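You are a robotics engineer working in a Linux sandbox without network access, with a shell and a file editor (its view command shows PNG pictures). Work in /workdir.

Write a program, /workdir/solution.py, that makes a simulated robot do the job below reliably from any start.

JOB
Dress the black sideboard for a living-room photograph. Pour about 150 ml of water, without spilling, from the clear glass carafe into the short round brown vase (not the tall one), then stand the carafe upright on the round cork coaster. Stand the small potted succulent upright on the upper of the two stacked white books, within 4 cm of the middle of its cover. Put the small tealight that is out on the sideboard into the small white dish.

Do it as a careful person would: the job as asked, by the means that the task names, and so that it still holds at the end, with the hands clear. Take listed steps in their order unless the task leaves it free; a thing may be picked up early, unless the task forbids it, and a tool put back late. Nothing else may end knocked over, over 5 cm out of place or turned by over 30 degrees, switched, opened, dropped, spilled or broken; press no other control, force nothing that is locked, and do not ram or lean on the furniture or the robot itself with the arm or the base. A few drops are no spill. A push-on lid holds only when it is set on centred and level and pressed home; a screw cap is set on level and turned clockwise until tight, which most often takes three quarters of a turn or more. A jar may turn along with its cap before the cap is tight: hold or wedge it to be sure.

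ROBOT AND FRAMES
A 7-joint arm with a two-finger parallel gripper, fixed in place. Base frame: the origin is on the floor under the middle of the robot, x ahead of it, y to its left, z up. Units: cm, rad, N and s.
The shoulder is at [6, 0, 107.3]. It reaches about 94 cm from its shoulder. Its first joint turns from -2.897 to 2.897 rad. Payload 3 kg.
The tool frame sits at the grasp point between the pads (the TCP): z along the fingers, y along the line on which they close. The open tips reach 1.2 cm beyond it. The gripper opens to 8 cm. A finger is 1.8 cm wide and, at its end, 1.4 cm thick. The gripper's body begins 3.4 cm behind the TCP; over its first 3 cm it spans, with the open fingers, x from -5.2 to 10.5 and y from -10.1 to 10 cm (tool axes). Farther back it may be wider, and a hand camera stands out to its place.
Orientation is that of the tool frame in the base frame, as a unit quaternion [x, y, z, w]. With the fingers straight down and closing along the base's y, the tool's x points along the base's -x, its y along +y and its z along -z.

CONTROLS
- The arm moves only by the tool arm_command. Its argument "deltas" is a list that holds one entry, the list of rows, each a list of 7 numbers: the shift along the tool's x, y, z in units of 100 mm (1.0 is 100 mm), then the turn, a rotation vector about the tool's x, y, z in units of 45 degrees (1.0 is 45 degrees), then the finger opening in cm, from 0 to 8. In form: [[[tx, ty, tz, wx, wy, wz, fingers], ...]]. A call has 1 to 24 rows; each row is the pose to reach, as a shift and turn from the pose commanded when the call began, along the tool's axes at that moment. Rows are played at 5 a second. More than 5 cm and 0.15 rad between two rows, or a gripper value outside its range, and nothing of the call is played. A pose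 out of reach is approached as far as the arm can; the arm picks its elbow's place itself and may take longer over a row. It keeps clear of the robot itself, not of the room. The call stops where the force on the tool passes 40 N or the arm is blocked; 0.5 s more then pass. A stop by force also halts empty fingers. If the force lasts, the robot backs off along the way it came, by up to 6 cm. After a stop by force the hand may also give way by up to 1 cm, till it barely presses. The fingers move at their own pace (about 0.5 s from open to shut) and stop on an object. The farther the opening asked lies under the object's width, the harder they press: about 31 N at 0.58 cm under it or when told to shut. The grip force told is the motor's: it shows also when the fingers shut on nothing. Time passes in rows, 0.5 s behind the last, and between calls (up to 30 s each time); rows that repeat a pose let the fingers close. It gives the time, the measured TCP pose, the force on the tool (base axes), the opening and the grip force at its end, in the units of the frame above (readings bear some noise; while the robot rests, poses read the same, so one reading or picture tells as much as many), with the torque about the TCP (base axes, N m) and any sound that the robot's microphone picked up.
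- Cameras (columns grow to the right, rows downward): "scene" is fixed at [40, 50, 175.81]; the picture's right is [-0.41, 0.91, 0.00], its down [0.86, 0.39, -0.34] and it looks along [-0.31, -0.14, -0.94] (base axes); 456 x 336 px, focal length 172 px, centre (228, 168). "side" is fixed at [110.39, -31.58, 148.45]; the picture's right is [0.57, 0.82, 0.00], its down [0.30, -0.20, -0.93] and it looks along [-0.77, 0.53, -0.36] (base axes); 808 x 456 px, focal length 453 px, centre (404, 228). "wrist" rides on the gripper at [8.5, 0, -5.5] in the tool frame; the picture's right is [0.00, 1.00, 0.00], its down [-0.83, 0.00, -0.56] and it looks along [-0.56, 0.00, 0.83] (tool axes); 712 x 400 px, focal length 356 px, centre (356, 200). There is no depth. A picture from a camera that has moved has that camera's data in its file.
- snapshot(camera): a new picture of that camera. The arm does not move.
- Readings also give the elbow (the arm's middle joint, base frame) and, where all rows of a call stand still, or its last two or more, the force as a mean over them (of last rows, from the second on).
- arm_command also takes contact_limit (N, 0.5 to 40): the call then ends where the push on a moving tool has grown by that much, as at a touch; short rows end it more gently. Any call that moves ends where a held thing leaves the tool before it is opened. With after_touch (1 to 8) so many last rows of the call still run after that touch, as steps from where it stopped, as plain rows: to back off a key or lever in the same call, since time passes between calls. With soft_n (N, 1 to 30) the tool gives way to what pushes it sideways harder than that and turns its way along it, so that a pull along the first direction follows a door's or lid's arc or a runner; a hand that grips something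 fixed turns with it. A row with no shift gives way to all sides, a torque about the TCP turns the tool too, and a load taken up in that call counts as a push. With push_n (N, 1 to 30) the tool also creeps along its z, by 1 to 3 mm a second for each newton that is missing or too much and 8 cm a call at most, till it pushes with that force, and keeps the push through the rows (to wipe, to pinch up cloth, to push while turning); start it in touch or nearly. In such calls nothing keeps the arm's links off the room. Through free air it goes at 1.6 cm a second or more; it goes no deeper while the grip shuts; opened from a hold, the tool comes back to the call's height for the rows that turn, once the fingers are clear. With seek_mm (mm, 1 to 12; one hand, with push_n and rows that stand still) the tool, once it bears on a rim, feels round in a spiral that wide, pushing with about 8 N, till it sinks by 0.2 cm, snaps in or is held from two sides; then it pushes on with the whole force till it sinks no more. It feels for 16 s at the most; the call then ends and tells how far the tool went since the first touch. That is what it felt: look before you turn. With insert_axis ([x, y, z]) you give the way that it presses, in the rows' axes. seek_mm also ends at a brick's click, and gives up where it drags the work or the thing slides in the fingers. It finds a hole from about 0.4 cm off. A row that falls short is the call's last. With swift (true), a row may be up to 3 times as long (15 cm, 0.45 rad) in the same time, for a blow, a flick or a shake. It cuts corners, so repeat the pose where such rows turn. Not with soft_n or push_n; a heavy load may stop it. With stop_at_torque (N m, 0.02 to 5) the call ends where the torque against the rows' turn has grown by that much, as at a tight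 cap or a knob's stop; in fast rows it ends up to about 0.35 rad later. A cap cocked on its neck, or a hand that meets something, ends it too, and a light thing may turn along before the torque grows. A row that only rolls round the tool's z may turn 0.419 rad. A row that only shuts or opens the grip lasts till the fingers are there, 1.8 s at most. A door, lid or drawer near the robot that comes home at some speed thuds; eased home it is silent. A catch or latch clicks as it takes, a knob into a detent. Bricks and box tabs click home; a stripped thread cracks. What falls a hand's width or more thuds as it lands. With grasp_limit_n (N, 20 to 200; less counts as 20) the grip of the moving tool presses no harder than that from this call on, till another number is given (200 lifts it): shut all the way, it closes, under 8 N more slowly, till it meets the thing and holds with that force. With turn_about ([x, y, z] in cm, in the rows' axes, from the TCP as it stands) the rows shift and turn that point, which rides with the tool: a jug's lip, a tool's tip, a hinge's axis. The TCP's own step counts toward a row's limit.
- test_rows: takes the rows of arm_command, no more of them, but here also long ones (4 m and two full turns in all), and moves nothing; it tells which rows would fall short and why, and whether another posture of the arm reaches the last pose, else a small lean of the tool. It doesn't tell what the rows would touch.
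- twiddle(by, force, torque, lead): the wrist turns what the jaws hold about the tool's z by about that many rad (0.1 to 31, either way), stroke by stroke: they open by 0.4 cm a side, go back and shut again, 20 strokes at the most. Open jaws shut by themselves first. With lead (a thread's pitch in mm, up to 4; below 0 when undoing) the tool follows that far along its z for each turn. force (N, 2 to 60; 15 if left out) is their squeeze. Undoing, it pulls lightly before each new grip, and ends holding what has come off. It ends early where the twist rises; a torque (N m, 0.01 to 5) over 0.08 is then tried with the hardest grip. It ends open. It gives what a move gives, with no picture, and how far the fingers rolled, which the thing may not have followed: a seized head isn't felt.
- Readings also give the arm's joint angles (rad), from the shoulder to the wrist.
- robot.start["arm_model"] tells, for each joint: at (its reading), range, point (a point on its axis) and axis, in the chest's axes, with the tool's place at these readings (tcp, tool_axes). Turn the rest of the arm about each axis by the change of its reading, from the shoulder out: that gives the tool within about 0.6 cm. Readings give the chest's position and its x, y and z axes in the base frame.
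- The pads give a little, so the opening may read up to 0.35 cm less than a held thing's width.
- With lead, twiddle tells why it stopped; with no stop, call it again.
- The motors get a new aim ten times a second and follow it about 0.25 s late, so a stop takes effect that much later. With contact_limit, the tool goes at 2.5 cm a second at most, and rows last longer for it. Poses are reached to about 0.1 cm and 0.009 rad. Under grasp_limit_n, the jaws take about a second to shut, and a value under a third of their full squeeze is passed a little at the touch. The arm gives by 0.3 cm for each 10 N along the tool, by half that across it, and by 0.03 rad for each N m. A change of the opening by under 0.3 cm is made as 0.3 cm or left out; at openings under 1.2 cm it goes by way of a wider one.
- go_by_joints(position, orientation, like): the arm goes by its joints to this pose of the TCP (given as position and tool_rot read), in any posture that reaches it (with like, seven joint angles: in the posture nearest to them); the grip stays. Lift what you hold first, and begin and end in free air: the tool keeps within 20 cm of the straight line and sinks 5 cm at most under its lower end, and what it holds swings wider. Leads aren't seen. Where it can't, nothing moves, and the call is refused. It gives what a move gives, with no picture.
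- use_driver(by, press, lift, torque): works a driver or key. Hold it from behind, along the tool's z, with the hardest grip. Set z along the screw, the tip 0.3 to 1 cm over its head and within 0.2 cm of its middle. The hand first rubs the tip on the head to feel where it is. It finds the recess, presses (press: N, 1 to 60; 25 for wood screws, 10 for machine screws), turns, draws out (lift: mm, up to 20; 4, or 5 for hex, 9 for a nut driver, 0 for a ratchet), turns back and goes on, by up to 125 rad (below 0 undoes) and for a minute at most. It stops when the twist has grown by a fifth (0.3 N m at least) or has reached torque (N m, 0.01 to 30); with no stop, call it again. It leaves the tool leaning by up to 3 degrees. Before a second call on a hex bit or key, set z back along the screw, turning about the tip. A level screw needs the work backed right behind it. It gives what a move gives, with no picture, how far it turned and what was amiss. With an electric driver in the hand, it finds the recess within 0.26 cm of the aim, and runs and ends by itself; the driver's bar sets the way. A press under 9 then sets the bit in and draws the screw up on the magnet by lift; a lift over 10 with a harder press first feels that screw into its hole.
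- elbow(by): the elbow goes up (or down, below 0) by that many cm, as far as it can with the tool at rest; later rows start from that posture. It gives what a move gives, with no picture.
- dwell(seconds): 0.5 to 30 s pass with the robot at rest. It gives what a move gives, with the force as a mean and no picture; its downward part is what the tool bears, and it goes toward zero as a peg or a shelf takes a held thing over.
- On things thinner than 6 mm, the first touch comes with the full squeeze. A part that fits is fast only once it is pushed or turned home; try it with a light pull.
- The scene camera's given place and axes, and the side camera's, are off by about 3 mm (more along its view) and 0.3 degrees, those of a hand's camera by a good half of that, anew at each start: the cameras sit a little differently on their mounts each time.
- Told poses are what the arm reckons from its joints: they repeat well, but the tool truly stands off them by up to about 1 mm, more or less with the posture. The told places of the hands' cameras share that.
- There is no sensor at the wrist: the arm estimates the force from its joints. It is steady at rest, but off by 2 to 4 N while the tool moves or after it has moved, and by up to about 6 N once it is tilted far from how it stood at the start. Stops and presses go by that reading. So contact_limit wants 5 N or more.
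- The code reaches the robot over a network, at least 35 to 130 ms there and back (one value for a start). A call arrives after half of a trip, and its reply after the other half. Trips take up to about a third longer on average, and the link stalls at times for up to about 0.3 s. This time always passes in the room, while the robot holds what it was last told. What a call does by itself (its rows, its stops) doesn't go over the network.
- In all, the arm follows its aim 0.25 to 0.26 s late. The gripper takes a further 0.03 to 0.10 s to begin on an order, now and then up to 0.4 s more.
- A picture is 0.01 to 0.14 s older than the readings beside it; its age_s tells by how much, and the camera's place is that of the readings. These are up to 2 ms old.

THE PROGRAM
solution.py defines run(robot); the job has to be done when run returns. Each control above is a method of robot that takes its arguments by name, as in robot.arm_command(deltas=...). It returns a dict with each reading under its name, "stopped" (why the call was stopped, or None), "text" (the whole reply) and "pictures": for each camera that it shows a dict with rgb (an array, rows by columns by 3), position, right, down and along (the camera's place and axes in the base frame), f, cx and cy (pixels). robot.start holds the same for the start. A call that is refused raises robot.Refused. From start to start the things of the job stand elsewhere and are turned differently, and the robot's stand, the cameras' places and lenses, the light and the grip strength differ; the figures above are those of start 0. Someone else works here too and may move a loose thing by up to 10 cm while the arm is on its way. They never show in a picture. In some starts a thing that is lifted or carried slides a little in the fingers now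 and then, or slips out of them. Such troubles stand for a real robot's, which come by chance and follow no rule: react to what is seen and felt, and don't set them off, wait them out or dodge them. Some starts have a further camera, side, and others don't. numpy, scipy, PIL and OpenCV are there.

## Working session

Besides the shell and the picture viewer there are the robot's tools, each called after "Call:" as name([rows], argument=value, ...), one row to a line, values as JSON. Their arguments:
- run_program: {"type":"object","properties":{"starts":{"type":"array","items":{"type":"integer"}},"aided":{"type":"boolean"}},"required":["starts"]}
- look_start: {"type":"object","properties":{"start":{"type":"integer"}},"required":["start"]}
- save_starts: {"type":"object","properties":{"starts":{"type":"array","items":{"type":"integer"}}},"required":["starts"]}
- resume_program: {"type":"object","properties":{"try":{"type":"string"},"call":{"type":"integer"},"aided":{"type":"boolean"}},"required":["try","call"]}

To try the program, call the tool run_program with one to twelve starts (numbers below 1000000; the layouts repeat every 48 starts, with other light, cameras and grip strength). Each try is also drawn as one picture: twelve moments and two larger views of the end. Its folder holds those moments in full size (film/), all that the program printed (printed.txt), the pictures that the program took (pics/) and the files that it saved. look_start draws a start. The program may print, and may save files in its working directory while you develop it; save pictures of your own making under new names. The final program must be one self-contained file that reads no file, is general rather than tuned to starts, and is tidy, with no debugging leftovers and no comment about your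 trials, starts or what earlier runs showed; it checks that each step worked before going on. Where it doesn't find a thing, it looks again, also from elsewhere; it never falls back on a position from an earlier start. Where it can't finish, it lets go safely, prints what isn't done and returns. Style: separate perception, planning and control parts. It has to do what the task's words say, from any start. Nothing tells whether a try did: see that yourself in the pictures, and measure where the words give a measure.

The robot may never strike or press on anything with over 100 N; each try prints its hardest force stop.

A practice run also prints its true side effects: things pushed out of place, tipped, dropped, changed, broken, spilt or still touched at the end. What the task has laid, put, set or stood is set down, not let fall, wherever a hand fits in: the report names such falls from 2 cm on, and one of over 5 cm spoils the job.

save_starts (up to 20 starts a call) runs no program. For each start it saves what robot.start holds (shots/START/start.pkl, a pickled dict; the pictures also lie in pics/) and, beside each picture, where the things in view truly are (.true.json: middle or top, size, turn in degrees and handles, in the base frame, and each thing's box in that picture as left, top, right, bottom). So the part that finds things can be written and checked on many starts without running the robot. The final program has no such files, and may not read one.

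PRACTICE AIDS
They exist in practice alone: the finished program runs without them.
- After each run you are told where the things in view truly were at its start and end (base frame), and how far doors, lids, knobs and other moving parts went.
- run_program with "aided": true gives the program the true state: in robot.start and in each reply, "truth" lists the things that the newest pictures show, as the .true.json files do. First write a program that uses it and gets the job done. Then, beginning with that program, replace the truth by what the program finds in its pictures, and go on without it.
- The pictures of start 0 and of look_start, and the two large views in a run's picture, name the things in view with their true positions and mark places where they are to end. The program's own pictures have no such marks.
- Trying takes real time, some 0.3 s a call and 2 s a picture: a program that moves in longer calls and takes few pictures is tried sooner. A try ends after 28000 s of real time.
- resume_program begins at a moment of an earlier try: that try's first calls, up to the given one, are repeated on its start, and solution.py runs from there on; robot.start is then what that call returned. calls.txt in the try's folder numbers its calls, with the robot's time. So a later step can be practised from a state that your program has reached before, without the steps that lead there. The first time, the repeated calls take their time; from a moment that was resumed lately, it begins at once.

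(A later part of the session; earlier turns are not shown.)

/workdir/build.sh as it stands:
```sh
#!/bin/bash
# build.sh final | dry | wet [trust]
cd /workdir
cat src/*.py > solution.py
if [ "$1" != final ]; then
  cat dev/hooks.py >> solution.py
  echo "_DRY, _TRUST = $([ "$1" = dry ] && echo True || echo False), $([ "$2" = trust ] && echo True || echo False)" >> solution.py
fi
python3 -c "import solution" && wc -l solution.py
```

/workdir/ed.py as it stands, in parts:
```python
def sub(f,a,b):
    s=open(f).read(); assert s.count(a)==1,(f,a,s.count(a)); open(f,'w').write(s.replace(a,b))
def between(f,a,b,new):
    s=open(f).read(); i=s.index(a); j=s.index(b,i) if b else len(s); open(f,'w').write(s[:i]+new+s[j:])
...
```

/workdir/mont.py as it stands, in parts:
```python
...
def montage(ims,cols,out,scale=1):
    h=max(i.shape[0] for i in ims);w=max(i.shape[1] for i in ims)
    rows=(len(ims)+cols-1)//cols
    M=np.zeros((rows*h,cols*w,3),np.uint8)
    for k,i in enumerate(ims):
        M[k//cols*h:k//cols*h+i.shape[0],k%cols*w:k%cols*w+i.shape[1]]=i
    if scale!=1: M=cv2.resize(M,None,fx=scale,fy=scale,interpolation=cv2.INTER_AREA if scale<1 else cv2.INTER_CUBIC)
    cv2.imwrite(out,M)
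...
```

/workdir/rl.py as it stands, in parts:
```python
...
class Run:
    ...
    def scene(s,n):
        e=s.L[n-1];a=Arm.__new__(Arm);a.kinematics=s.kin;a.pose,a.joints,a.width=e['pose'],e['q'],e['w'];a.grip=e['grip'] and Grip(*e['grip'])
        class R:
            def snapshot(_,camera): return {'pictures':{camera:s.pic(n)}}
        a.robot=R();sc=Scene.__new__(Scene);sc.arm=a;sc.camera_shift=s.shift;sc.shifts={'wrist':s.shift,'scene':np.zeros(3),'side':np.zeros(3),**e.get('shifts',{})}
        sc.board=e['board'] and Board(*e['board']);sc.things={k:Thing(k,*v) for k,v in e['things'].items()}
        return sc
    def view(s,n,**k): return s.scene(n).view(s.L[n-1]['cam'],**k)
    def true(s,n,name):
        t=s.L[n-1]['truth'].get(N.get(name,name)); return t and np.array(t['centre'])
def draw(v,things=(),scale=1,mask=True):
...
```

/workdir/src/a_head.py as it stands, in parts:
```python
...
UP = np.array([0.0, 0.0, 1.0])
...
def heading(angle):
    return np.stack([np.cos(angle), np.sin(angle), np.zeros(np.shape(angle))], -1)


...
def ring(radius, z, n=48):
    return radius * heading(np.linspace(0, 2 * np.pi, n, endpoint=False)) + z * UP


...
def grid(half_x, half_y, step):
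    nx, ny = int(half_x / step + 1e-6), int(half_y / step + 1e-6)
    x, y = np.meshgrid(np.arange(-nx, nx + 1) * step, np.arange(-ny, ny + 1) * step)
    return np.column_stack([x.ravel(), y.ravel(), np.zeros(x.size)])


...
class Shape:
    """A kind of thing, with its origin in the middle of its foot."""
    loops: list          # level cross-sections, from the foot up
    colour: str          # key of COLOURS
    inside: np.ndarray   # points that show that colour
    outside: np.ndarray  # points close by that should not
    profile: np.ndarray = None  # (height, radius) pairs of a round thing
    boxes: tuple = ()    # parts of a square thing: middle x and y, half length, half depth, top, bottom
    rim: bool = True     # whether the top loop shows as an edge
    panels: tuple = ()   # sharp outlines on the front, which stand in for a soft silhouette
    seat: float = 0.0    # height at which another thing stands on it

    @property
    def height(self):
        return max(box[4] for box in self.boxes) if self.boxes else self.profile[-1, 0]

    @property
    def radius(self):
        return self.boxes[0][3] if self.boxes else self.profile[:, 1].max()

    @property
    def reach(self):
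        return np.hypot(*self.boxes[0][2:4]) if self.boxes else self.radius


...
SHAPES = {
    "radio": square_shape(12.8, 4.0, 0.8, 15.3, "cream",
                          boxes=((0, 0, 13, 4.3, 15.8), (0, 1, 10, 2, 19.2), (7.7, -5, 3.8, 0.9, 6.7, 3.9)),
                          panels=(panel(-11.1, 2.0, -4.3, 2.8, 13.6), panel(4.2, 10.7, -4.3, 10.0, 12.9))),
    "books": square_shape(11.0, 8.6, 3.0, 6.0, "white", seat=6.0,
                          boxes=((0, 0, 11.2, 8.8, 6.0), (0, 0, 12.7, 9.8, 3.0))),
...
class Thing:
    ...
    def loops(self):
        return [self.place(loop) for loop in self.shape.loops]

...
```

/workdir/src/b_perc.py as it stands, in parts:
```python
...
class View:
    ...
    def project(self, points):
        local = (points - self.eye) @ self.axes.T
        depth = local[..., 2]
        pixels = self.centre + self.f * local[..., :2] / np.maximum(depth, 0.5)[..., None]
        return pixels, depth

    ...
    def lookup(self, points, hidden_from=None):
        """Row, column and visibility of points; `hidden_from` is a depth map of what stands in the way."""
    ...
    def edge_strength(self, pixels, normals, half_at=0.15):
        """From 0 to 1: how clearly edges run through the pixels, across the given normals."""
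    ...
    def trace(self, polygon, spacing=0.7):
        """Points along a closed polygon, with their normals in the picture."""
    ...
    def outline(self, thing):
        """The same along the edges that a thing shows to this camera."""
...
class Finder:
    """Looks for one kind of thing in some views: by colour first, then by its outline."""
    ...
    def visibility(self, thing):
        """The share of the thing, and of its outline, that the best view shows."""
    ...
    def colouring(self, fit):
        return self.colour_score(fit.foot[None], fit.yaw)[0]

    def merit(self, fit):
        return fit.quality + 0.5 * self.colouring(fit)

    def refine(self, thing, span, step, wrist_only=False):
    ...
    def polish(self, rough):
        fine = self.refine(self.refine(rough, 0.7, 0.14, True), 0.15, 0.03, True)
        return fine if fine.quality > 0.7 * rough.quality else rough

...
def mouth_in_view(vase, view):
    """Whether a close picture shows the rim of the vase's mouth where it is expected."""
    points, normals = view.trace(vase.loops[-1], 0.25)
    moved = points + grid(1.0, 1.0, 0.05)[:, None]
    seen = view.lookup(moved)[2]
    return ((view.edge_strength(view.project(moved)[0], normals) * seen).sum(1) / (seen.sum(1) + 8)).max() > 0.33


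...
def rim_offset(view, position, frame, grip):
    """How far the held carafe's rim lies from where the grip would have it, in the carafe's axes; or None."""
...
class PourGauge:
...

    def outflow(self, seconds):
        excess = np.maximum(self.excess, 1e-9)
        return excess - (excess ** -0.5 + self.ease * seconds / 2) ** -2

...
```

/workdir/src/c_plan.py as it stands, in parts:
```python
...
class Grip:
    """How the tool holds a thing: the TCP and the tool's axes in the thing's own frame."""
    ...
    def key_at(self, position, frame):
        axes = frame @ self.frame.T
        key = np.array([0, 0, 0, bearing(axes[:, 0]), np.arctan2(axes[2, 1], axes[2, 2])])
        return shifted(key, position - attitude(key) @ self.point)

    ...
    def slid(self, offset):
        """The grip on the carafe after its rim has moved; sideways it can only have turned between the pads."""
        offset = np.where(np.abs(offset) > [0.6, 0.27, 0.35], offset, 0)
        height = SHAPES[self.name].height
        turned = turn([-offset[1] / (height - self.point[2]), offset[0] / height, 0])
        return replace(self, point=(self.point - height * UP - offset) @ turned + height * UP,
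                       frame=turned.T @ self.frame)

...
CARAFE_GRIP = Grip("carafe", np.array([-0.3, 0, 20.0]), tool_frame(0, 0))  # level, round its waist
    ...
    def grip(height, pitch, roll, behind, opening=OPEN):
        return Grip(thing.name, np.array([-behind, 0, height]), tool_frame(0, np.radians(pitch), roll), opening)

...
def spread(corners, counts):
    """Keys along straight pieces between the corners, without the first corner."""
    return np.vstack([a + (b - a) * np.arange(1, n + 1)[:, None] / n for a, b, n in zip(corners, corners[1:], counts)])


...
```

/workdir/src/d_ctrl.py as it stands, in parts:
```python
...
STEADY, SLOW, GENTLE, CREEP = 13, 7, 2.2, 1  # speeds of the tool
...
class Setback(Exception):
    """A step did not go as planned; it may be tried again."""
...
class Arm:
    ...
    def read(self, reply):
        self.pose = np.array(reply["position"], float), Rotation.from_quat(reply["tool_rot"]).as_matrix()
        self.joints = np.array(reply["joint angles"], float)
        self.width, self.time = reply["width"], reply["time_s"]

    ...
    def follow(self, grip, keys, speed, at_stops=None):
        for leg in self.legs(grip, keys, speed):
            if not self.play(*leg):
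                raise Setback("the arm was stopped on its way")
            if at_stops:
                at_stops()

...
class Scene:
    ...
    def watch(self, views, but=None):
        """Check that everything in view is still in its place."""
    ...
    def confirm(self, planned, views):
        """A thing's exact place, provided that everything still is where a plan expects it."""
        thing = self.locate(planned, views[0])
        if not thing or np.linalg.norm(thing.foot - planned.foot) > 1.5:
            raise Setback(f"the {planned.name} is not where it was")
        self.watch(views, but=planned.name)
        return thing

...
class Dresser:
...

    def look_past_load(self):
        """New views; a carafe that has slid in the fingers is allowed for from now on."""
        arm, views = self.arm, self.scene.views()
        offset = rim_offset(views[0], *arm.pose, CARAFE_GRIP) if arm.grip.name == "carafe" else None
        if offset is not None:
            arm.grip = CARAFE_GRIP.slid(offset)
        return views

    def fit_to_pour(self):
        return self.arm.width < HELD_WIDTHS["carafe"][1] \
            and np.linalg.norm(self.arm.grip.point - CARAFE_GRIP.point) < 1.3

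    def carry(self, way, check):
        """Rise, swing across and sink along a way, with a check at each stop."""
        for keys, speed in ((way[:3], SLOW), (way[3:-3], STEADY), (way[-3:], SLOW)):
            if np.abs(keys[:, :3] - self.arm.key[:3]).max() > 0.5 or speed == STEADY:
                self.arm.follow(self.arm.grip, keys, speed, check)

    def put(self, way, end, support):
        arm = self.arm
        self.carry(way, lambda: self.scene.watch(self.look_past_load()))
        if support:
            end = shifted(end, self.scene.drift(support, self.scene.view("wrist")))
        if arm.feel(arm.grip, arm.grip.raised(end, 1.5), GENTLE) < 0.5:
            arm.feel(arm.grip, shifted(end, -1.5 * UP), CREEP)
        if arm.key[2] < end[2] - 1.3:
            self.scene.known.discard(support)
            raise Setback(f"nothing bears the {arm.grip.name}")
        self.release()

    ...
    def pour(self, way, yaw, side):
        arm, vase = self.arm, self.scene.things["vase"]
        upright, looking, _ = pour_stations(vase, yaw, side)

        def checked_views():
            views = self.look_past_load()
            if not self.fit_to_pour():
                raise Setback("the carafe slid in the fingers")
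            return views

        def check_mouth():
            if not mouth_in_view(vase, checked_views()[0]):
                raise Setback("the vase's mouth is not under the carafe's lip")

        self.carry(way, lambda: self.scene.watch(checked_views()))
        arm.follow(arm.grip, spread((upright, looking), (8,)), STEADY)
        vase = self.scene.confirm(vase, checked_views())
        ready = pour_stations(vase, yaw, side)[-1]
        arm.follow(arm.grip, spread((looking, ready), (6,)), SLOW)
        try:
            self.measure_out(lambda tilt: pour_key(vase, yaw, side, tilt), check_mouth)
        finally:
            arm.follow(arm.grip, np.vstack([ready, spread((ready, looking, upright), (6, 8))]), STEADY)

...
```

```bash
cd /workdir && cat dev/hooks.py && cat ed.py rl.py tw.py t12.py level.py
```

```text
# ---------------- development hooks
import pickle as _pk, time as _tm
np.set_printoptions(precision=2, suppress=True, linewidth=200)
_N = {'books': 'travel guide', 'vase': 'round vase', 'dish': 'trinket dish'}
_LOG, _T, _SUM = [], {}, []
def _truth(r):
    t = r.get('truth')
    if t:
        for x in (t['things'] if isinstance(t, dict) else t):
            old = _T.get(x['name'])
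            if old and 'centre' in x and np.linalg.norm(np.subtract(old['centre'], x['centre'])) > 0.25 and not (_D.arm.grip and _D.arm.grip.name == x['name']):
                _say(f"TRUE {x['name']} {old['centre']}->{x['centre']}", x['name'] not in _HELD)
                _HELD.discard(x['name'])
            _T[x['name']] = x
    if _D.arm.grip: _HELD.add(_D.arm.grip.name)
_HELD = set()
def _say(s, keep=True):
    print(f'{_D.arm.time:.0f}s', s)
    if keep: _SUM.append(f'{_D.arm.time:.0f}s {s}')
def _wrap(cls, name):
    def deco(f):
        old = getattr(cls, name)
        setattr(cls, name, lambda self, *a, **k: f(old, self, *a, **k))
    return deco
@_wrap(Arm, 'read')
def _(old, self, r):
    old(self, r)
    print('   t', r['time_s'], self.pose[0], 'F', r.get('mean force', r['force']), 'w', r['width'], r['grip_force'], 'q', self.joints, (r.get('stopped') or '')[:70])
@_wrap(Scene, 'view')
def _(old, self, camera, **k):
    rb = self.arm.robot
    class R:
        Refused = rb.Refused
        def snapshot(_, camera):
            r = rb.snapshot(camera=camera); _truth(r); return r
    self.arm.robot = R()
    try: v = old(self, camera, **k)
    finally: self.arm.robot = rb
    a = self.arm
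    _LOG.append(dict(cam=camera, t=a.time, pose=a.pose, q=a.joints, w=a.width, phase=_PH[-1], grip=a.grip and (a.grip.name, a.grip.point, a.grip.frame), truth=dict(_T),
                     things={n: (t.foot, t.yaw) for n, t in self.things.items()}, board=self.board and (self.board.middle, self.board.yaw)))
    print('   pic', len(_LOG), camera)
    return v
@_wrap(Scene, 'record')
def _(old, self, name, thing, views):
    t = old(self, name, thing, views); tr = _T.get(_N.get(name, name))
    if t: print('  seen', t.name, t.foot, f'{np.degrees(t.yaw):.0f} q{t.quality:.2f}', 'err', tr and t.foot[:2] - tr['centre'][:2])
    if not t or (tr and np.linalg.norm(t.foot[:2] - tr['centre'][:2]) > 1.1): _say(f'saw {name} #{len(_LOG)} ' + ('NONE' if not t else f"q{t.quality:.2f} e{t.foot[:2] - tr['centre'][:2]}"))
    return t
@_wrap(Arm, 'go')
def _(old, self, q):
    t = self.time; ok = old(self, q)
    if not ok: _say('go refused' if t == self.time else 'go off'); print(q)
    return ok
_PH = ['']
def _phase(n):
    @_wrap(Dresser, n)
    def _(old, self, *a, **k):
        _say('> ' + n, False); _PH.append(n)
        try:
            r = old(self, *a, **k)
        except Setback as e:
            if not hasattr(e, 'said'): _say(f'! {n}: {e}'); e.said = 1
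            raise
        finally: _PH.pop()
        if n == 'take': _say(f'took w{self.arm.width}')
        if n == 'measure_out': _say(f'poured {self.poured:.0f}')
        if n == 'look_past_load' and self.arm.grip.name == 'carafe':
            g = self.arm.grip; print('  grip', g.point, np.degrees(rotvec_of(tool_frame(0, 0).T @ g.frame)))
        return r
for _n in 'survey look_at take carry pour measure_out put release seek look_past_load close_on set_aside stand_back'.split(): _phase(_n)
@_wrap(PourGauge, 'weighed')
def _(old, self, t, f):
    old(self, t, f); print(f'  W {t:.2f} {f:.3f} tilt {np.degrees(abs(_D.arm.key[4])):.2f} now {self.poured():.0f} end {self.poured(1000):.0f}')
_run = run
def run(robot):
    global _D
    init = Dresser.__init__
    def keep(self, robot):
        global _D
        _D = self; init(self, robot)
    Dresser.__init__ = keep
    if _DRY:
        def dry(self, key_for, check):
            self.arm.follow(self.arm.grip, key_for(READY_TILT), SLOW); check(); self.poured = WATER
        Dresser.measure_out = dry
    adv, cnt = Dresser.advance, [0]
    def lim(self, e):
        cnt[0] += 1; assert cnt[0] < 30, 'LOOP'; adv(self, e)
    Dresser.advance = lim
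    try: _run(robot)
    finally:
        _pk.dump(_LOG, open('log.pkl', 'wb'))
        print(' ' * 2500, '; '.join(_SUM), f'END {_D.arm.time:.0f}s')
def sub(f,a,b):
    s=open(f).read(); assert s.count(a)==1,(f,a,s.count(a)); open(f,'w').write(s.replace(a,b))
def between(f,a,b,new):
    s=open(f).read(); i=s.index(a); j=s.index(b,i) if b else len(s); open(f,'w').write(s[:i]+new+s[j:])
A,B,C,D='src/a_head.py','src/b_perc.py','src/c_plan.py','src/d_ctrl.py'
import sys,time
from util import *
exec(''.join(open(f).read() for f in sorted(glob.glob('src/*.py'))))
np.set_printoptions(precision=2,suppress=True,linewidth=220)
N={'books':'travel guide','vase':'round vase','dish':'trinket dish'}
class Run:
    def __init__(s,d):
        s.d=d if '/' in d else sorted(glob.glob(f'runs/*{d}'))[-1]; s.L=pickle.load(open(s.d+'/log.pkl','rb'))
        s.files=[f for f in sorted(glob.glob(s.d+'/pics/*.png')) if '/000_' not in f]
        s.start=int(s.d.split('start')[1]); s.name=s.d[5:]
        s.kin=Kinematics(load(s.start%48 if s.start%48<36 else 0)[0])
        s.w0=pic(s.d+'/pics/000_wrist.png'); s.shift=wrist_camera_shift(s.w0)
    def pic(s,n): return pic(s.files[n-1])
    def scene(s,n):
        e=s.L[n-1];a=Arm.__new__(Arm);a.kinematics=s.kin;a.pose,a.joints,a.width=e['pose'],e['q'],e['w'];a.grip=e['grip'] and Grip(*e['grip'])
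        class R:
            def snapshot(_,camera): return {'pictures':{camera:s.pic(n)}}
        a.robot=R();sc=Scene.__new__(Scene);sc.arm=a;sc.camera_shift=s.shift;sc.shifts={'wrist':s.shift,'scene':np.zeros(3),'side':np.zeros(3),**e.get('shifts',{})}
        sc.board=e['board'] and Board(*e['board']);sc.things={k:Thing(k,*v) for k,v in e['things'].items()}
        return sc
    def view(s,n,**k): return s.scene(n).view(s.L[n-1]['cam'],**k)
    def true(s,n,name):
        t=s.L[n-1]['truth'].get(N.get(name,name)); return t and np.array(t['centre'])
def draw(v,things=(),scale=1,mask=True):
    im=np.ascontiguousarray(v.rgb[...,::-1]).copy()
    if mask: im[v.free==0]=(im[v.free==0]*0.75+[50,0,0]).astype(np.uint8)
    im=cv2.resize(im,None,fx=scale,fy=scale,interpolation=cv2.INTER_CUBIC)
    for t in things:
        if v.lookup(np.vstack(t.loops))[2].any():
            for u in v.project(v.outline(t)[0])[0]:
                if abs(u).max()<5000: cv2.circle(im,np.int32((u+.5)*scale).tolist(),1,(0,0,255),-1)
    return im
if __name__=='__main__':
    ims=[]
    for a in sys.argv[3:]:
        if not a.isdigit(): r=Run(a);continue
        n=int(a);v=r.view(n);im=draw(v,r.scene(n).standing if os.environ.get('O') else (),1 if v.on_wrist or v.f>300 else 400/336,bool(os.environ.get('O')))
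        cv2.putText(im,f'{r.start}:{n}',(5,25),0,.8,(0,255,0),2);ims.append(im)
    montage(ims,int(sys.argv[1]),'v/a.jpg',float(sys.argv[2]))
# watch test: false alarms and detection of displaced beliefs
from rl import *
from collections import Counter
rng=np.random.default_rng(0);C=Counter();T=0
for d in sorted(sum([glob.glob(f'runs/{a}') for a in sys.argv[1:]],[])):
    r=Run(d);first=next(e for e in r.L if len(e['things'])==9)['things']
    for n,e in enumerate(r.L[:66],1):
        if e['cam']=='scene' and e['board'] and r.L[n-2]['cam']=='wrist':
            sc=r.scene(n);V=[r.view(n-1),r.view(n)];sc.things['radio']=Thing('radio',*first['radio'])
            for k in GOES_ON:
                c=r.true(n,k)
                if c is not None: sc.things[k]=Thing(k,seated(k,c[None],sc.standing)[0])
            for t in sc.standing:
                t0=time.time();m=find_moved(t,V,sc.board,sc.standing);T+=time.time()-t0
                if m:
                    f=Finder(t.name,V,sc.standing);s=f.refine(t,1.2,.2)
                    print('FALSE',r.start,n,t.name,m.foot-t.foot,f'new q{m.quality:.2f} c{f.colouring(m):.2f} old q{s.quality:.2f} c{f.colouring(s):.2f} vis {f.visibility(t):.2f}')
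                if n%3==0:
                    b=replace(t,foot=t.foot+rng.uniform(4,10)*heading(rng.uniform(0,7)));m=find_moved(b,V,sc.board,sc.standing)
                    C[t.name,'none' if not m else 'ok' if np.linalg.norm(m.foot-t.foot)<1.5 else 'off']+=1
            C['pairs','']+=1
print(sorted(C.items()),T/C['pairs',''])
from rl import *
rng=np.random.default_rng(0);ims=[]
def ev(v,t):
    sh=grid(.9,.9,.1);p,nm=v.outline(t);m=p+sh[:,None];seen=v.lookup(m)[2]
    s=(v.edge_strength(v.project(m)[0],nm)*seen).sum(1)/(seen.sum(1)+3)
    return s.max(),v.lookup(p)[2].sum()
for s in range(48,58):
    r=Run(f't{s}');ns=[n for n,e in enumerate(r.L,1) if e['cam']=='wrist' and e['phase']=='pour'][-2:];o=str(s)
    for n in ns:
        v=r.view(n);t=r.scene(n).things['vase'];a=ev(v,t)
        b=np.array([ev(v,replace(t,foot=t.foot+rng.uniform(3,10)*heading(rng.uniform(0,7)))) for _ in range(60)])
        o+=f' | {a[0]:.2f} n{a[1]} moved {np.percentile(b[b[:,1]>8,0],[50,90,100])}'
    print(o);ims.append(draw(v,[t]))
montage(ims,4,'v/a.jpg',.5)
from tplan import *
def level(p,sh,c,z0=TOP,half=50):
    v=View(p,sh,8.);t=Finder('carafe',[v],[]);th=t.refine(t.refine(Thing('carafe',np.r_[c[:2],z0]),1.6,.1),.15,.03)
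    a=bearing(v.eye-th.foot)+np.radians(np.arange(-half,half,.5));z=np.arange(9,-1,-1/40)
    q=v.project(th.foot+5.4*heading(a)+z[:,None,None]*UP)[0].astype(np.float32)
    im=cv2.remap(np.ascontiguousarray(v.rgb[...,::-1]),q[...,0],q[...,1],cv2.INTER_CUBIC)
    g=np.median(np.gradient(cv2.GaussianBlur(im.astype(np.float32).mean(2),(0,0),2),axis=0),1)
    pk=[(round(float(z[k]),2),round(float(g[k]),1)) for k in range(1,len(z)-1) if abs(g[k])>.25 and abs(g[k])>=max(abs(g[k-1]),abs(g[k+1]))]
    im=np.uint8(np.clip((im-np.percentile(im,2))*255./(np.percentile(im,98)-np.percentile(im,2)),0,255))
    for h in range(9): cv2.putText(im,f'-{h}',(0,(9-h)*40+4),0,.4,(0,0,255))
    return im,pk
if __name__=='__main__':
    ims=[]
    for r,items in (('008_start25',(('003',[43.1,-.4]),('085',[42.7,-.6]))),('008_start73',(('003',[43.1,0]),('086',[43.2,1.1])))):
        sh=wrist_camera_shift(pic(f'runs/{r}/pics/000_wrist.png'))
        for n,c in items:
            im,pk=level(pic(f'runs/{r}/pics/{n}_wrist.png'),sh,np.array(c));ims.append(im);print(r,n,pk)
    montage(ims,4,'v/a.jpg',1.3)
```

```bash
cd /workdir && export OMP_NUM_THREADS=1 OPENBLAS_NUM_THREADS=1 && python3 - <<'E'
from ed import *
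sub(B,'''    def outflow(self, seconds):''','''    @property
    def samples(self):
        """The number of weighings since the last tilt."""
        return len(self.residuals)

    def outflow(self, seconds):''')
sub(B,'''    moved = new and np.linalg.norm(new.foot - thing.foot) > 2 and finder.visibility(new) > 0.5 \\
        and finder.merit(new) > finder.merit(stayed) + 0.2''','''    moved = new and np.linalg.norm(new.foot - thing.foot) > 2 and finder.visibility(new) > 0.5 \\
        and new.quality > 0.45 and finder.merit(new) > finder.merit(stayed) + 0.2''')
E
cat > t13.py <<'E'
from rl import *
rng=np.random.default_rng(0);ims=[]
def ev(view,vase):
    points, normals = view.trace(vase.loops[-1], 0.25)
    moved = points + grid(1.0, 1.0, 0.05)[:, None]
    seen = view.lookup(moved)[2]
    s=((view.edge_strength(view.project(moved)[0], normals) * seen).sum(1) / (seen.sum(1) + 8))
    return s.max(),view.lookup(points)[2].sum(),grid(1.0, 1.0, 0.05)[s.argmax()][:2]
for s in range(48,58):
    r=Run(f't{s}');ns=[n for n,e in enumerate(r.L,1) if e['cam']=='wrist' and e['phase'] in('pour','measure_out','look_past_load') and e['grip'] and abs(Grip(*e['grip']).key_at(*e['pose'])[4])>1.15][-2:];o=str(s)
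    for n in ns:
        v=r.view(n);t=r.scene(n).things['vase'];a=ev(v,t)
        b=np.array([ev(v,replace(t,foot=t.foot+rng.uniform(3,10)*heading(rng.uniform(0,7))))[0] for _ in range(40)])
        o+=f' | {n} {a[0]:.2f} n{a[1]} {a[2]} moved {np.percentile(b,[50,90,100])}'
    print(o);ims.append(draw(v,[t]))
montage(ims,4,'v/a.jpg',.5)
E
python3 t13.py
```

```text
48 | 16 0.55 n24 [-0.3  -0.15] moved [0.04 0.12 0.34] | 18 0.54 n28 [-0.3  -0.15] moved [0.05 0.12 0.31]
49 | 16 0.64 n33 [-0.1 -0.9] moved [0.08 0.18 0.42] | 18 0.66 n44 [-0.1 -0.9] moved [0.11 0.23 0.41]
50 | 18 0.54 n30 [-0.15 -0.05] moved [0.06 0.17 0.65] | 20 0.52 n32 [-0.25  0.05] moved [0.08 0.18 0.35]
51 | 18 0.69 n34 [ 0.15 -0.1 ] moved [0.1  0.17 0.21] | 20 0.71 n43 [ 0.15 -0.2 ] moved [0.1  0.21 0.39]
52 | 18 0.52 n25 [-0.15  0.05] moved [0.04 0.19 0.55] | 20 0.52 n26 [-0.1  -0.15] moved [0.08 0.13 0.35]
53 | 18 0.59 n44 [-0.05 -0.1 ] moved [0.1  0.19 0.32] | 20 0.62 n35 [-0.2  -0.15] moved [0.1  0.16 0.2 ]
54 | 18 0.65 n24 [ 0.  -0.2] moved [0.07 0.16 0.18] | 20 0.71 n37 [ 0.   -0.25] moved [0.08 0.16 0.3 ]
55 | 18 0.59 n31 [-0.1  -0.05] moved [0.07 0.17 0.21] | 20 0.63 n40 [-0.15 -0.1 ] moved [0.05 0.22 0.28]
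56 | 18 0.51 n36 [-0.3   0.05] moved [0.1  0.2  0.49] | 20 0.53 n38 [-0.35  0.  ] moved [0.07 0.18 0.3 ]
57 | 18 0.58 n33 [-0.15  0.1 ] moved [0.07 0.16 0.29] | 20 0.54 n41 [-0.15 -0.05] moved [0.08 0.14 0.26]
```

View /workdir/v/a.jpg

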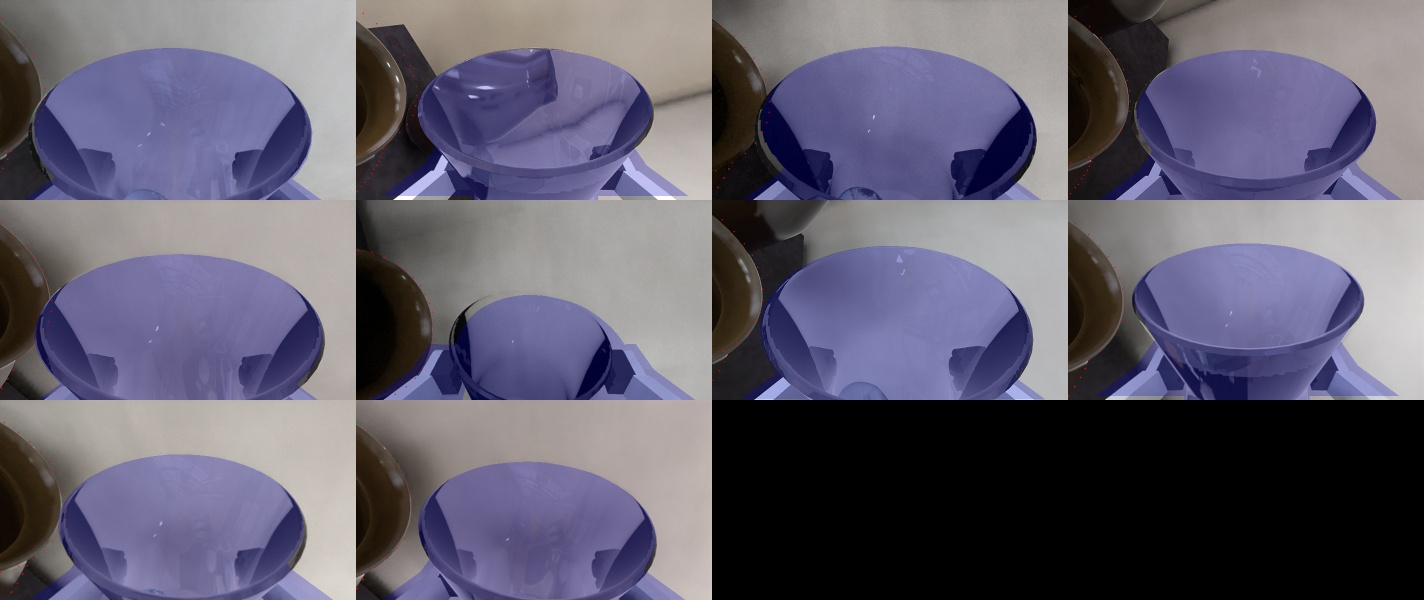

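```bash
cd /workdir && export OMP_NUM_THREADS=1 OPENBLAS_NUM_THREADS=1 && python3 - <<'E'
from ed import *
between(D,'    def look_past_load(self):','    def fit_to_pour','''    def look_past_load(self):
        """A new wrist view; a carafe that has slid in the fingers is allowed for from now on."""
        arm, view = self.arm, self.scene.view("wrist")
        offset = rim_offset(view, *arm.pose, CARAFE_GRIP) if arm.grip.name == "carafe" else None
        if offset is not None:
            arm.grip = CARAFE_GRIP.slid(offset)
        return view

''')
sub(D,'''    def carry(self, way, check):
        """Rise, swing across and sink along a way, with a check at each stop."""
''','''    def carry(self, way, look):
        """Rise, swing across and sink along a way, with a look at each stop."""
        def check():
            self.scene.watch([look(), self.scene.view("scene")])

''')
sub(D,'self.carry(way, lambda: self.scene.watch(self.look_past_load()))','self.carry(way, self.look_past_load)')
between(D,'        def checked_views():','        ready = pour_stations','''        def look():
            view = self.look_past_load()
            if not self.fit_to_pour():
                raise Setback("the carafe slid in the fingers")
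            return view

        def check_mouth():
            if not mouth_in_view(vase, look()):
                raise Setback("the vase's mouth is not under the carafe's lip")

        self.carry(way, look)
        arm.follow(arm.grip, spread((upright, looking), (8,)), STEADY)
        vase = self.scene.confirm(vase, [look(), self.scene.view("scene")])
''')
E
./build.sh wet
```

```text
1744 solution.py
```

Call:
run_program(starts=[50,53,58], aided=true)

```text
start 50: the program ran to its end; ended at 227 s after 166 calls; force stops 0; side effects: none; picture: runs/012_start50/film.png
truly, at the start (base frame, cm): carafe middle [37.6, 35.1, 110.8], turned 165.0 degrees; round vase middle [14.9, 82.5, 106.7], turned 147.0 degrees; coaster middle [53.8, 53.5, 98.5], turned -96.0 degrees; succulent middle [52.7, 26.2, 103.4], turned -164.0 degrees; travel guide middle [29.4, 64.7, 102.7], turned -41.0 degrees; tealight middle [79.3, 15.3, 99.0], turned -162.0 degrees; trinket dish middle [65.5, 45.0, 99.4], turned -141.0 degrees
truly, at the end (base frame, cm): carafe middle [53.0, 54.0, 111.4], turned 172.0 degrees; round vase middle [14.9, 82.5, 106.7], turned 147.0 degrees; coaster middle [53.9, 53.4, 98.5], turned -96.0 degrees; succulent middle [29.3, 64.8, 109.4], turned -122.0 degrees; travel guide middle [29.4, 64.7, 102.7], turned -41.0 degrees; tealight middle [65.6, 44.3, 99.8], turned -120.0 degrees; trinket dish middle [65.6, 44.6, 99.4], turned -139.0 degrees
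truly, parts that move: travel guide cover turns from 0 (shut) to 178 (open) degrees: -0 at the start, -0 to -0 on the way, -0 at the end; gardening book cover turns from 0 (shut) to 178 (open) degrees: -0 at the start, -0 to -0 on the way, -0 at the end; top drawer slides from 0 (shut) to 300 (open) mm: 0 at the start, 0 to 0 on the way, 0 at the end; radio volume knob turns from 0 (shut) to 270 (open) degrees: 0 at the start, 0 to 0 on the way, 0 at the end; radio tuning knob turns from 0 (shut) to 270 (open) degrees: 0 at the start, 0 to 0 on the way, 0 at the end
                                                                                                                                                                                                                                                                                                                                                                                                                                                                                                                                                                                                                                                                                                                                                                                                                                                                                                                                                                                                                                                                                                                                                                                                                                                                                                                                                                                                                                                                                                                                                                                                                                                                                                                                                                                                                                                                                                  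                                                                                                                                                                                                                                                                                                                                                                                                                                                                                                                                         26s go refused; 42s took w7.1; 104s poured 159; 154s took w7.72; 196s took w3.68; 225s TRUE trinket dish [65.5, 45.0, 99.4]->[65.6, 44.6, 99.4] END 227s

start 53: the program crashed; ended at 362 s after 246 calls; force stops 0; side effects: tealight is still touched; picture: runs/012_start53/film.png
truly, at the start (base frame, cm): carafe middle [39.0, 48.9, 110.8], turned -148.0 degrees; round vase middle [7.1, 82.4, 106.7], turned -57.0 degrees; coaster middle [41.6, 29.5, 98.5], turned -48.0 degrees; succulent middle [60.1, 27.9, 103.4], turned -44.0 degrees; travel guide middle [17.2, 60.4, 102.7], turned -41.0 degrees; tealight middle [62.6, 6.9, 99.0], turned -48.0 degrees; trinket dish middle [55.9, 43.3, 99.4], turned -176.0 degrees
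truly, at the end (base frame, cm): carafe middle [32.1, 46.9, 110.8], turned -57.0 degrees; round vase middle [7.1, 82.4, 106.7], turned -57.0 degrees; coaster middle [41.6, 29.5, 98.5], turned -48.0 degrees; succulent middle [17.0, 60.2, 109.4], turned 9.0 degrees; travel guide middle [17.2, 60.4, 102.7], turned -41.0 degrees; tealight middle [62.6, 6.9, 99.1], turned -48.0 degrees; trinket dish middle [55.9, 43.3, 99.4], turned -176.0 degrees; radio volume knob middle [75.4, 8.1, 103.8], turned to 0.0 degrees (shut 0.0, open 270.0); radio tuning knob middle [78.7, 4.8, 103.8], turned to 0.0 degrees (shut 0.0, open 270.0); radio middle [75.4, 15.4, 107.8], turned -45.0 degrees
truly, parts that move: travel guide cover turns from 0 (shut) to 178 (open) degrees: -0 at the start, -0 to -0 on the way, -0 at the end; gardening book cover turns from 0 (shut) to 178 (open) degrees: -0 at the start, -0 to -0 on the way, -0 at the end; top drawer slides from 0 (shut) to 300 (open) mm: 0 at the start, 0 to 0 on the way, 0 at the end; radio volume knob turns from 0 (shut) to 270 (open) degrees: 0 at the start, 0 to 0 on the way, 0 at the end; radio tuning knob turns from 0 (shut) to 270 (open) degrees: 0 at the start, 0 to 0 on the way, 0 at the end
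                                                                                                                                                                                                                                                                                                                                                                                                                                                                                                                                                                                                                                                                                                                                                                                       35s saw carafe #11 NONE; 35s ! take: the carafe is not where it was; 54s saw carafe #18 NONE; 54s ! take: the carafe is not where it was; 73s saw carafe #25 NONE; 73s ! take: the carafe is not where it was; 98s took w7.09; 113s saw vase #40 NONE; 113s ! pour: the vase is not where it was; 141s ! take: there is no free way to the carafe; 141s go refused; 141s ! take: there is no free way to the carafe; 167s saw carafe #52 NONE; 167s ! take: the carafe is not where it was; 186s saw carafe #59 NONE; 186s ! take: the carafe is not where it was; 206s saw carafe #66 NONE; 206s ! take: the carafe is not where it was; 225s saw carafe #73 NONE; 225s ! take: the carafe is not where it was; 249s took w7.11; 264s saw vase #88 NONE; 264s ! pour: the vase is not where it was; 284s go refused; 296s ! take: the carafe moved; 310s took w7.72; 362s took w3.71 END 362s
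Traceback (most recent call last):
  File "solution.py", line 1740, in run
    try: _run(robot)
         ~~~~^^^^^^^
  File "solution.py", line 1644, in run
    dresser.dress()
    ~~~~~~~~~~~~~^^
  File "solution.py", line 1632, in dress
    self.run_errand(errand)
    ~~~~~~~~~~~~~~~^^^^^^^^
  File "solution.py", line 1612, in run_errand
    self.attempt(self.advance, errand)
    ~~~~~~~~~~~~^^^^^^^^^^^^^^^^^^^^^^
  File "solution.py", line 1597, in attempt
    step(*arguments)
    ~~~~^^^^^^^^^^^^
  File "solution.py", line 1738, in lim
    cnt[0] += 1; assert cnt[0] < 30, 'LOOP'; adv(self, e)
                        ^^^^^^^^^^^
AssertionError: LOOP

start 58: the program ran to its end; ended at 386 s after 273 calls; force stops 0; side effects: none; picture: runs/012_start58/film.png
truly, at the start (base frame, cm): carafe middle [32.0, 38.7, 110.8], turned 19.0 degrees; round vase middle [5.0, 90.4, 106.7], turned -143.0 degrees; coaster middle [44.0, 58.1, 98.5], turned 56.0 degrees; succulent middle [53.1, 26.2, 103.4], turned -36.0 degrees; travel guide middle [20.3, 69.7, 102.7], turned -41.0 degrees; tealight middle [65.5, 44.2, 99.0], turned 113.0 degrees; trinket dish middle [52.0, 47.7, 99.4], turned -135.0 degrees
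truly, at the end (base frame, cm): carafe middle [44.4, 58.7, 111.4], turned 86.0 degrees; round vase middle [5.0, 90.4, 106.7], turned -143.0 degrees; coaster middle [44.0, 58.1, 98.5], turned 56.0 degrees; succulent middle [20.3, 69.7, 109.4], turned -1.0 degrees; travel guide middle [20.3, 69.7, 102.7], turned -41.0 degrees; tealight middle [52.5, 47.2, 99.8], turned -148.0 degrees; trinket dish middle [52.5, 47.4, 99.4], turned -134.0 degrees
truly, parts that move: travel guide cover turns from 0 (shut) to 178 (open) degrees: -0 at the start, -0 to -0 on the way, -0 at the end; gardening book cover turns from 0 (shut) to 178 (open) degrees: -0 at the start, -0 to -0 on the way, -0 at the end; top drawer slides from 0 (shut) to 300 (open) mm: 0 at the start, 0 to 0 on the way, 0 at the end; radio volume knob turns from 0 (shut) to 270 (open) degrees: 0 at the start, 0 to 0 on the way, 0 at the end; radio tuning knob turns from 0 (shut) to 270 (open) degrees: 0 at the start, 0 to 0 on the way, 0 at the end
                                                                                                                                                                                                                                                                                                                                                                                                                                                                                                                                                                                                                                                                                                                                                                                                                                                                                                                                                                                                                                                                                                                                                                                                                                                                                                                                                                                                                              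                                                                                                                                                                                                                                                                                                                                                                                                                                                                                                                34s saw carafe #11 NONE; 34s ! take: the carafe is not where it was; 57s saw carafe #18 NONE; 57s ! take: the carafe is not where it was; 78s saw carafe #25 NONE; 78s ! take: the carafe is not where it was; 100s saw carafe #32 NONE; 100s ! take: the carafe is not where it was; 121s saw carafe #39 NONE; 121s ! take: the carafe is not where it was; 148s saw carafe #46 NONE; 148s ! take: the carafe is not where it was; 168s saw carafe #53 NONE; 168s ! take: the carafe is not where it was; 195s took w6.96; 253s poured 183; 305s took w7.75; 352s took w3.72; 384s TRUE trinket dish [52.0, 47.7, 99.4]->[52.5, 47.4, 99.4] END 386s
```

```bash
cd /workdir && export OMP_NUM_THREADS=1 OPENBLAS_NUM_THREADS=1 && cat > t14.py <<'E'
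from rl import *
for s,name,ns in (('t53','carafe',[7,9,11,18,25,32,52,59]),('t53','vase',[40,88]),('t58','carafe',[7,9,11,18,25,32,60])):
    r=Run(s)
    for n in ns:
        sc=r.scene(n);v=r.view(n);t=sc.things[name];f=Finder(name,[v],sc.standing);g=f.refine(t,1.2,.15);p=f.polish(g)
        print(s,n,r.L[n-1]['cam'],f'q {g.quality:.2f} {p.quality:.2f} c {f.colouring(p):.2f} vis {f.visibility(p):.2f}',p.foot[:2]-r.true(n,name)[:2])
E
python3 t14.py; O=1 python3 rl.py 3 .7 t53 9 11 40 t58 9 11 60
```

```text
t53 7 scene q 0.50 0.50 c 0.49 vis 1.00 [ 0.58 -0.18]
t53 9 scene q 0.50 0.50 c 0.49 vis 1.00 [ 0.55 -0.27]
t53 11 scene q 0.47 0.47 c 0.45 vis 0.98 [ 0.73 -0.4 ]
t53 18 scene q 0.46 0.46 c 0.47 vis 0.98 [ 0.6  -0.37]
t53 25 scene q 0.48 0.48 c 0.46 vis 0.98 [ 0.63 -0.37]
t53 32 scene q 0.47 0.47 c 0.48 vis 0.98 [ 0.6  -0.37]
t53 52 scene q 0.50 0.50 c 0.53 vis 0.96 [ 0.19 -0.46]
t53 59 scene q 0.52 0.52 c 0.51 vis 0.95 [ 0.22 -0.46]
t53 40 scene q 0.29 0.29 c 0.03 vis 0.10 [-1.23  1.31]
t53 88 scene q 0.26 0.26 c -0.06 vis 0.11 [-1.11  0.8 ]
t58 7 scene q 0.63 0.63 c 0.55 vis 1.00 [ 0.12 -0.06]
t58 9 scene q 0.55 0.55 c 0.46 vis 0.75 [0.33 0.03]
t58 11 scene q 0.48 0.48 c 0.11 vis 0.57 [ 0.2  -0.25]
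t58 18 scene q 0.49 0.49 c 0.21 vis 0.55 [ 0.23 -0.34]
t58 25 scene q 0.48 0.48 c 0.06 vis 0.54 [ 0.21 -0.22]
t58 32 scene q 0.48 0.48 c 0.07 vis 0.56 [ 0.22 -0.24]
t58 60 scene q 0.47 0.47 c 0.16 vis 0.56 [ 0.28 -0.3 ]
```

View /workdir/v/a.jpg

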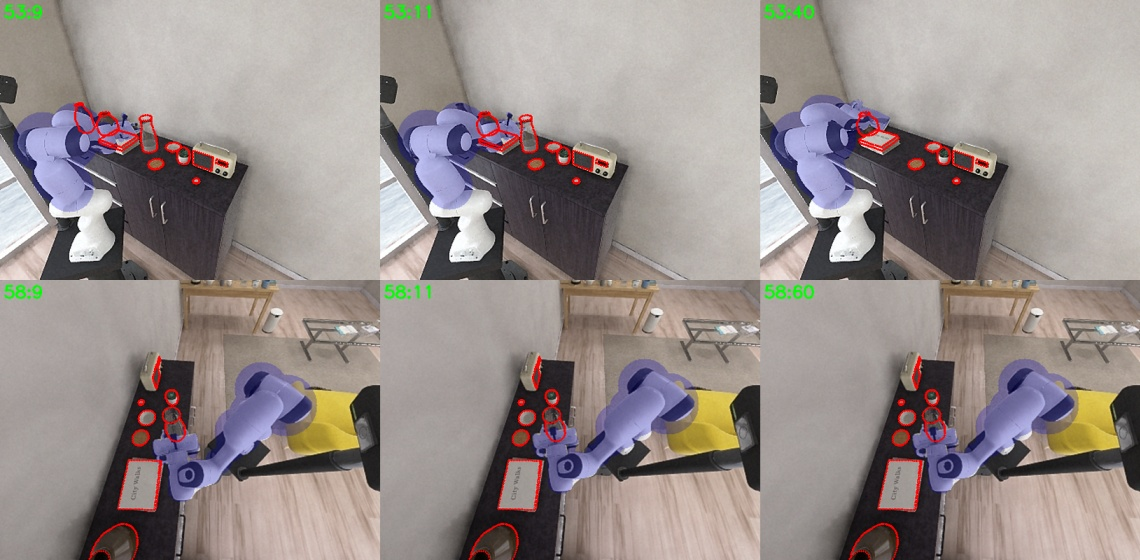

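```bash
cd /workdir && export OMP_NUM_THREADS=1 OPENBLAS_NUM_THREADS=1 && sed -i 's/for n in ns:/for n in np.array(ns)-1:/' t14.py; python3 t14.py; O=1 python3 rl.py 3 .7 t53 8 10 39 t58 8 10 59
```

```text
t53 6 wrist q 0.54 0.55 c 0.46 vis 1.00 [-0.2  -0.12]
t53 8 wrist q 0.47 0.48 c 0.23 vis 0.62 [-0.17 -0.09]
t53 10 wrist q 0.41 0.42 c 0.08 vis 0.46 [-0.11 -0.07]
t53 17 wrist q 0.33 0.39 c 0.12 vis 0.46 [-0.1 -0.1]
t53 24 wrist q 0.32 0.34 c 0.06 vis 0.42 [-0.09 -0.1 ]
t53 31 wrist q 0.31 0.36 c 0.17 vis 0.42 [-0.11 -0.1 ]
t53 51 wrist q 0.41 0.41 c 0.08 vis 0.42 [-0.11 -0.16]
t53 58 wrist q 0.38 0.38 c 0.05 vis 0.42 [-0.11 -0.16]
t53 39 wrist q 0.40 0.41 c 0.03 vis 0.39 [ 0.   -0.22]
t53 87 wrist q 0.41 0.42 c 0.04 vis 0.40 [-0.03 -0.22]
t58 6 wrist q 0.65 0.66 c 0.53 vis 1.00 [-0.27  0.18]
t58 8 wrist q 0.47 0.49 c 0.12 vis 0.67 [-0.24  0.18]
t58 10 wrist q 0.39 0.42 c 0.00 vis 0.42 [-0.22  0.2 ]
t58 17 wrist q 0.37 0.39 c 0.00 vis 0.40 [-0.55  0.08]
t58 24 wrist q 0.39 0.42 c 0.00 vis 0.40 [-0.54  0.2 ]
t58 31 wrist q 0.39 0.42 c 0.00 vis 0.40 [-0.51  0.24]
t58 59 wrist q 0.36 0.38 c 0.00 vis 0.44 [-0.26  0.21]
```

View /workdir/v/a.jpg

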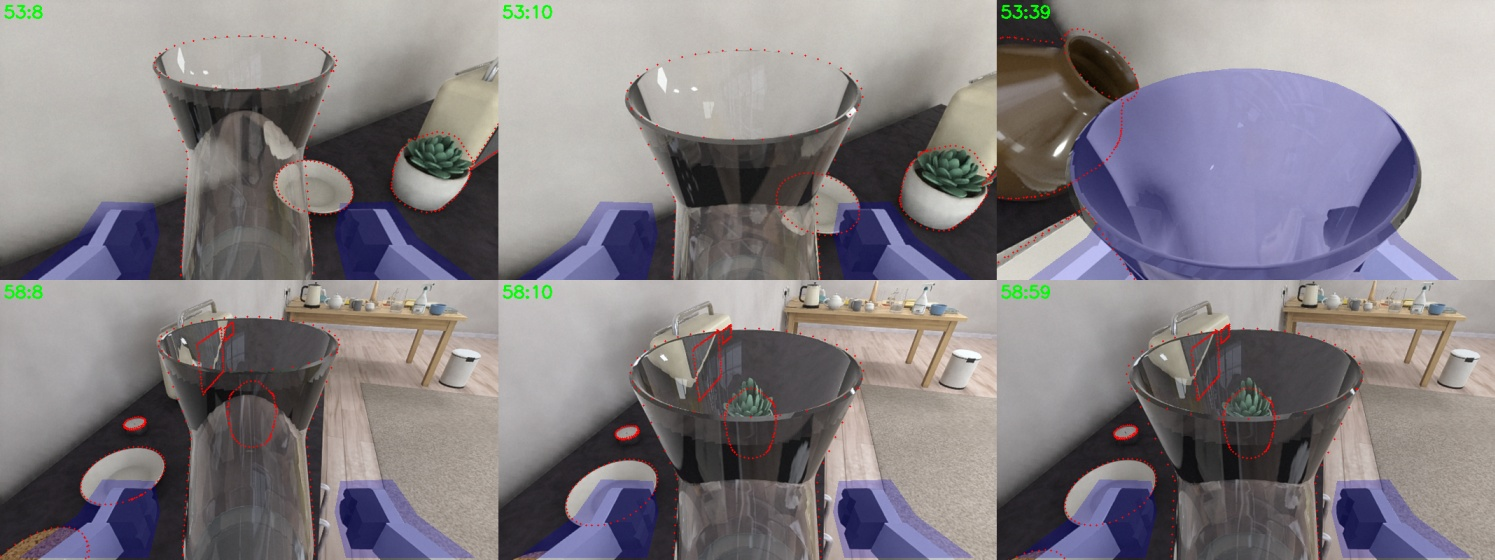

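```bash
cd /workdir && export OMP_NUM_THREADS=1 OPENBLAS_NUM_THREADS=1 && cat > t15.py <<'E'
# radius-by-height maps of edge strength for round things, from close wrist pictures
from rl import *
name=sys.argv[1];H=SHAPES[name].height
zs=np.arange(0,H+.5,.1);rs=np.arange(2,9,.025);acc=np.zeros((len(zs),len(rs)));cnt=acc.copy()+1e-3
items=[]
for d in sorted(glob.glob('runs/01[0-2]*')):
    r=Run(d);k=0
    for n,e in enumerate(r.L[:40],1):
        if e['cam']=='wrist' and e['board'] and name in e['things'] and not (e['grip'] and e['grip'][0]==name):
            sc=r.scene(n);t=sc.things[name];v=r.view(n);f=Finder(name,[v],sc.standing)
            dist=np.linalg.norm(v.eye-t.foot-H*.6*UP)
            if dist<(36 if name=='carafe' else 45) and f.visibility(t)>.3 and k<4:
                g=f.polish(f.refine(t,1.2,.15))
                if g.quality>.3: items.append((v,f.hidden[0],g,dist));k+=1
print(len(items))
def score(profile,refit=False):
    old=SHAPES[name];SHAPES[name]=replace(old,loops=[ring(r,z) for z,r in profile],profile=np.array(profile));out=[]
    for i,(v,hid,g,dist) in enumerate(items):
        p,nm=v.outline(g);sh=grid(.3,.3,.05) if refit else grid(.1,.1,.05);m=p+sh[:,None];seen=v.lookup(m,hid)[2]
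        s=(v.edge_strength(v.project(m)[0],nm)*seen).mean(1)/(seen.mean(1)+.15);out.append(s.max())
        if refit: items[i]=(v,hid,replace(g,foot=g.foot+sh[s.argmax()]),dist)
    SHAPES[name]=old;return np.array(out)
P=np.array(eval(sys.argv[2]),float) if len(sys.argv)>2 else SHAPES[name].profile.copy()
print(np.percentile(score(SHAPES[name].profile),[0,10,50,90]))
best=score(P).mean()
for step in (.2,.1,.1,.05):
    for i in range(len(P)):
        for j in (1,0):
            for sg in (1,-1):
                while 1:
                    Q=P.copy();Q[i,j]+=sg*step*(1 if j or i==len(P)-1 else 3)
                    if (np.diff(Q[:,0])<=0.1).any(): break
                    s=score(Q).mean()
                    if s>best+1e-4: best,P=s,Q
                    else: break
    best=score(P,True).mean();print(step,best,P.tolist(),flush=True)
print(np.percentile(score(P),[0,10,50,90]))
E
(timeout 560 python3 t15.py carafe '[(0.3,5.4),(8.5,5.5),(14,4.45),(19,3.35),(22,3.6),(25.2,4.1)]' > o1.txt 2>&1 &  timeout 560 python3 t15.py vase > o2.txt 2>&1; wait); cat o1.txt o2.txt | python3 -c "
import sys,re
print(re.sub(r'(\d\.\d\d\d)\d+',r'\1',sys.stdin.read()))"
```

```text
50
[0.33 0.42 0.55 0.66]
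0.2 0.550 [[0.3, 5.4], [8.5, 5.5], [14.0, 4.45], [19.6, 3.35], [22.0, 3.6], [25.2, 4.1]]
0.1 0.557 [[0.600, 5.4], [8.2, 5.5], [13.7, 4.45], [19.6, 3.35], [22.0, 3.5], [25.2, 4.1]]
0.1 0.557 [[0.600, 5.4], [8.2, 5.5], [13.7, 4.45], [19.6, 3.35], [22.0, 3.5], [25.2, 4.1]]
0.05 0.561 [[0.750, 5.4], [8.2, 5.5], [13.7, 4.45], [19.6, 3.300], [22.0, 3.5], [25.2, 4.05]]
[0.45 0.47 0.56 0.65]
23
[0.39 0.41 0.45 0.51]
0.2 0.479 [[0.0, 6.0], [1.0, 7.0], [2.5, 7.9], [7.9, 7.9], [10.0, 7.4], [14.8, 3.75], [17.1, 3.85]]
0.1 0.483 [[0.0, 6.1], [1.0, 7.0], [2.5, 7.800], [7.9, 7.9], [10.0, 7.4], [14.8, 3.75], [17.1, 3.75]]
0.1 0.487 [[0.0, 6.199], [1.3, 7.1], [2.5, 7.800], [7.9, 7.9], [10.0, 7.4], [14.8, 3.75], [17.1, 3.75]]
0.05 0.492 [[0.0, 6.249], [1.3, 7.1], [2.5, 7.800], [7.9, 7.9], [10.0, 7.4], [14.8, 3.75], [17.1, 3.8]]
[0.41 0.45 0.5  0.53]
```

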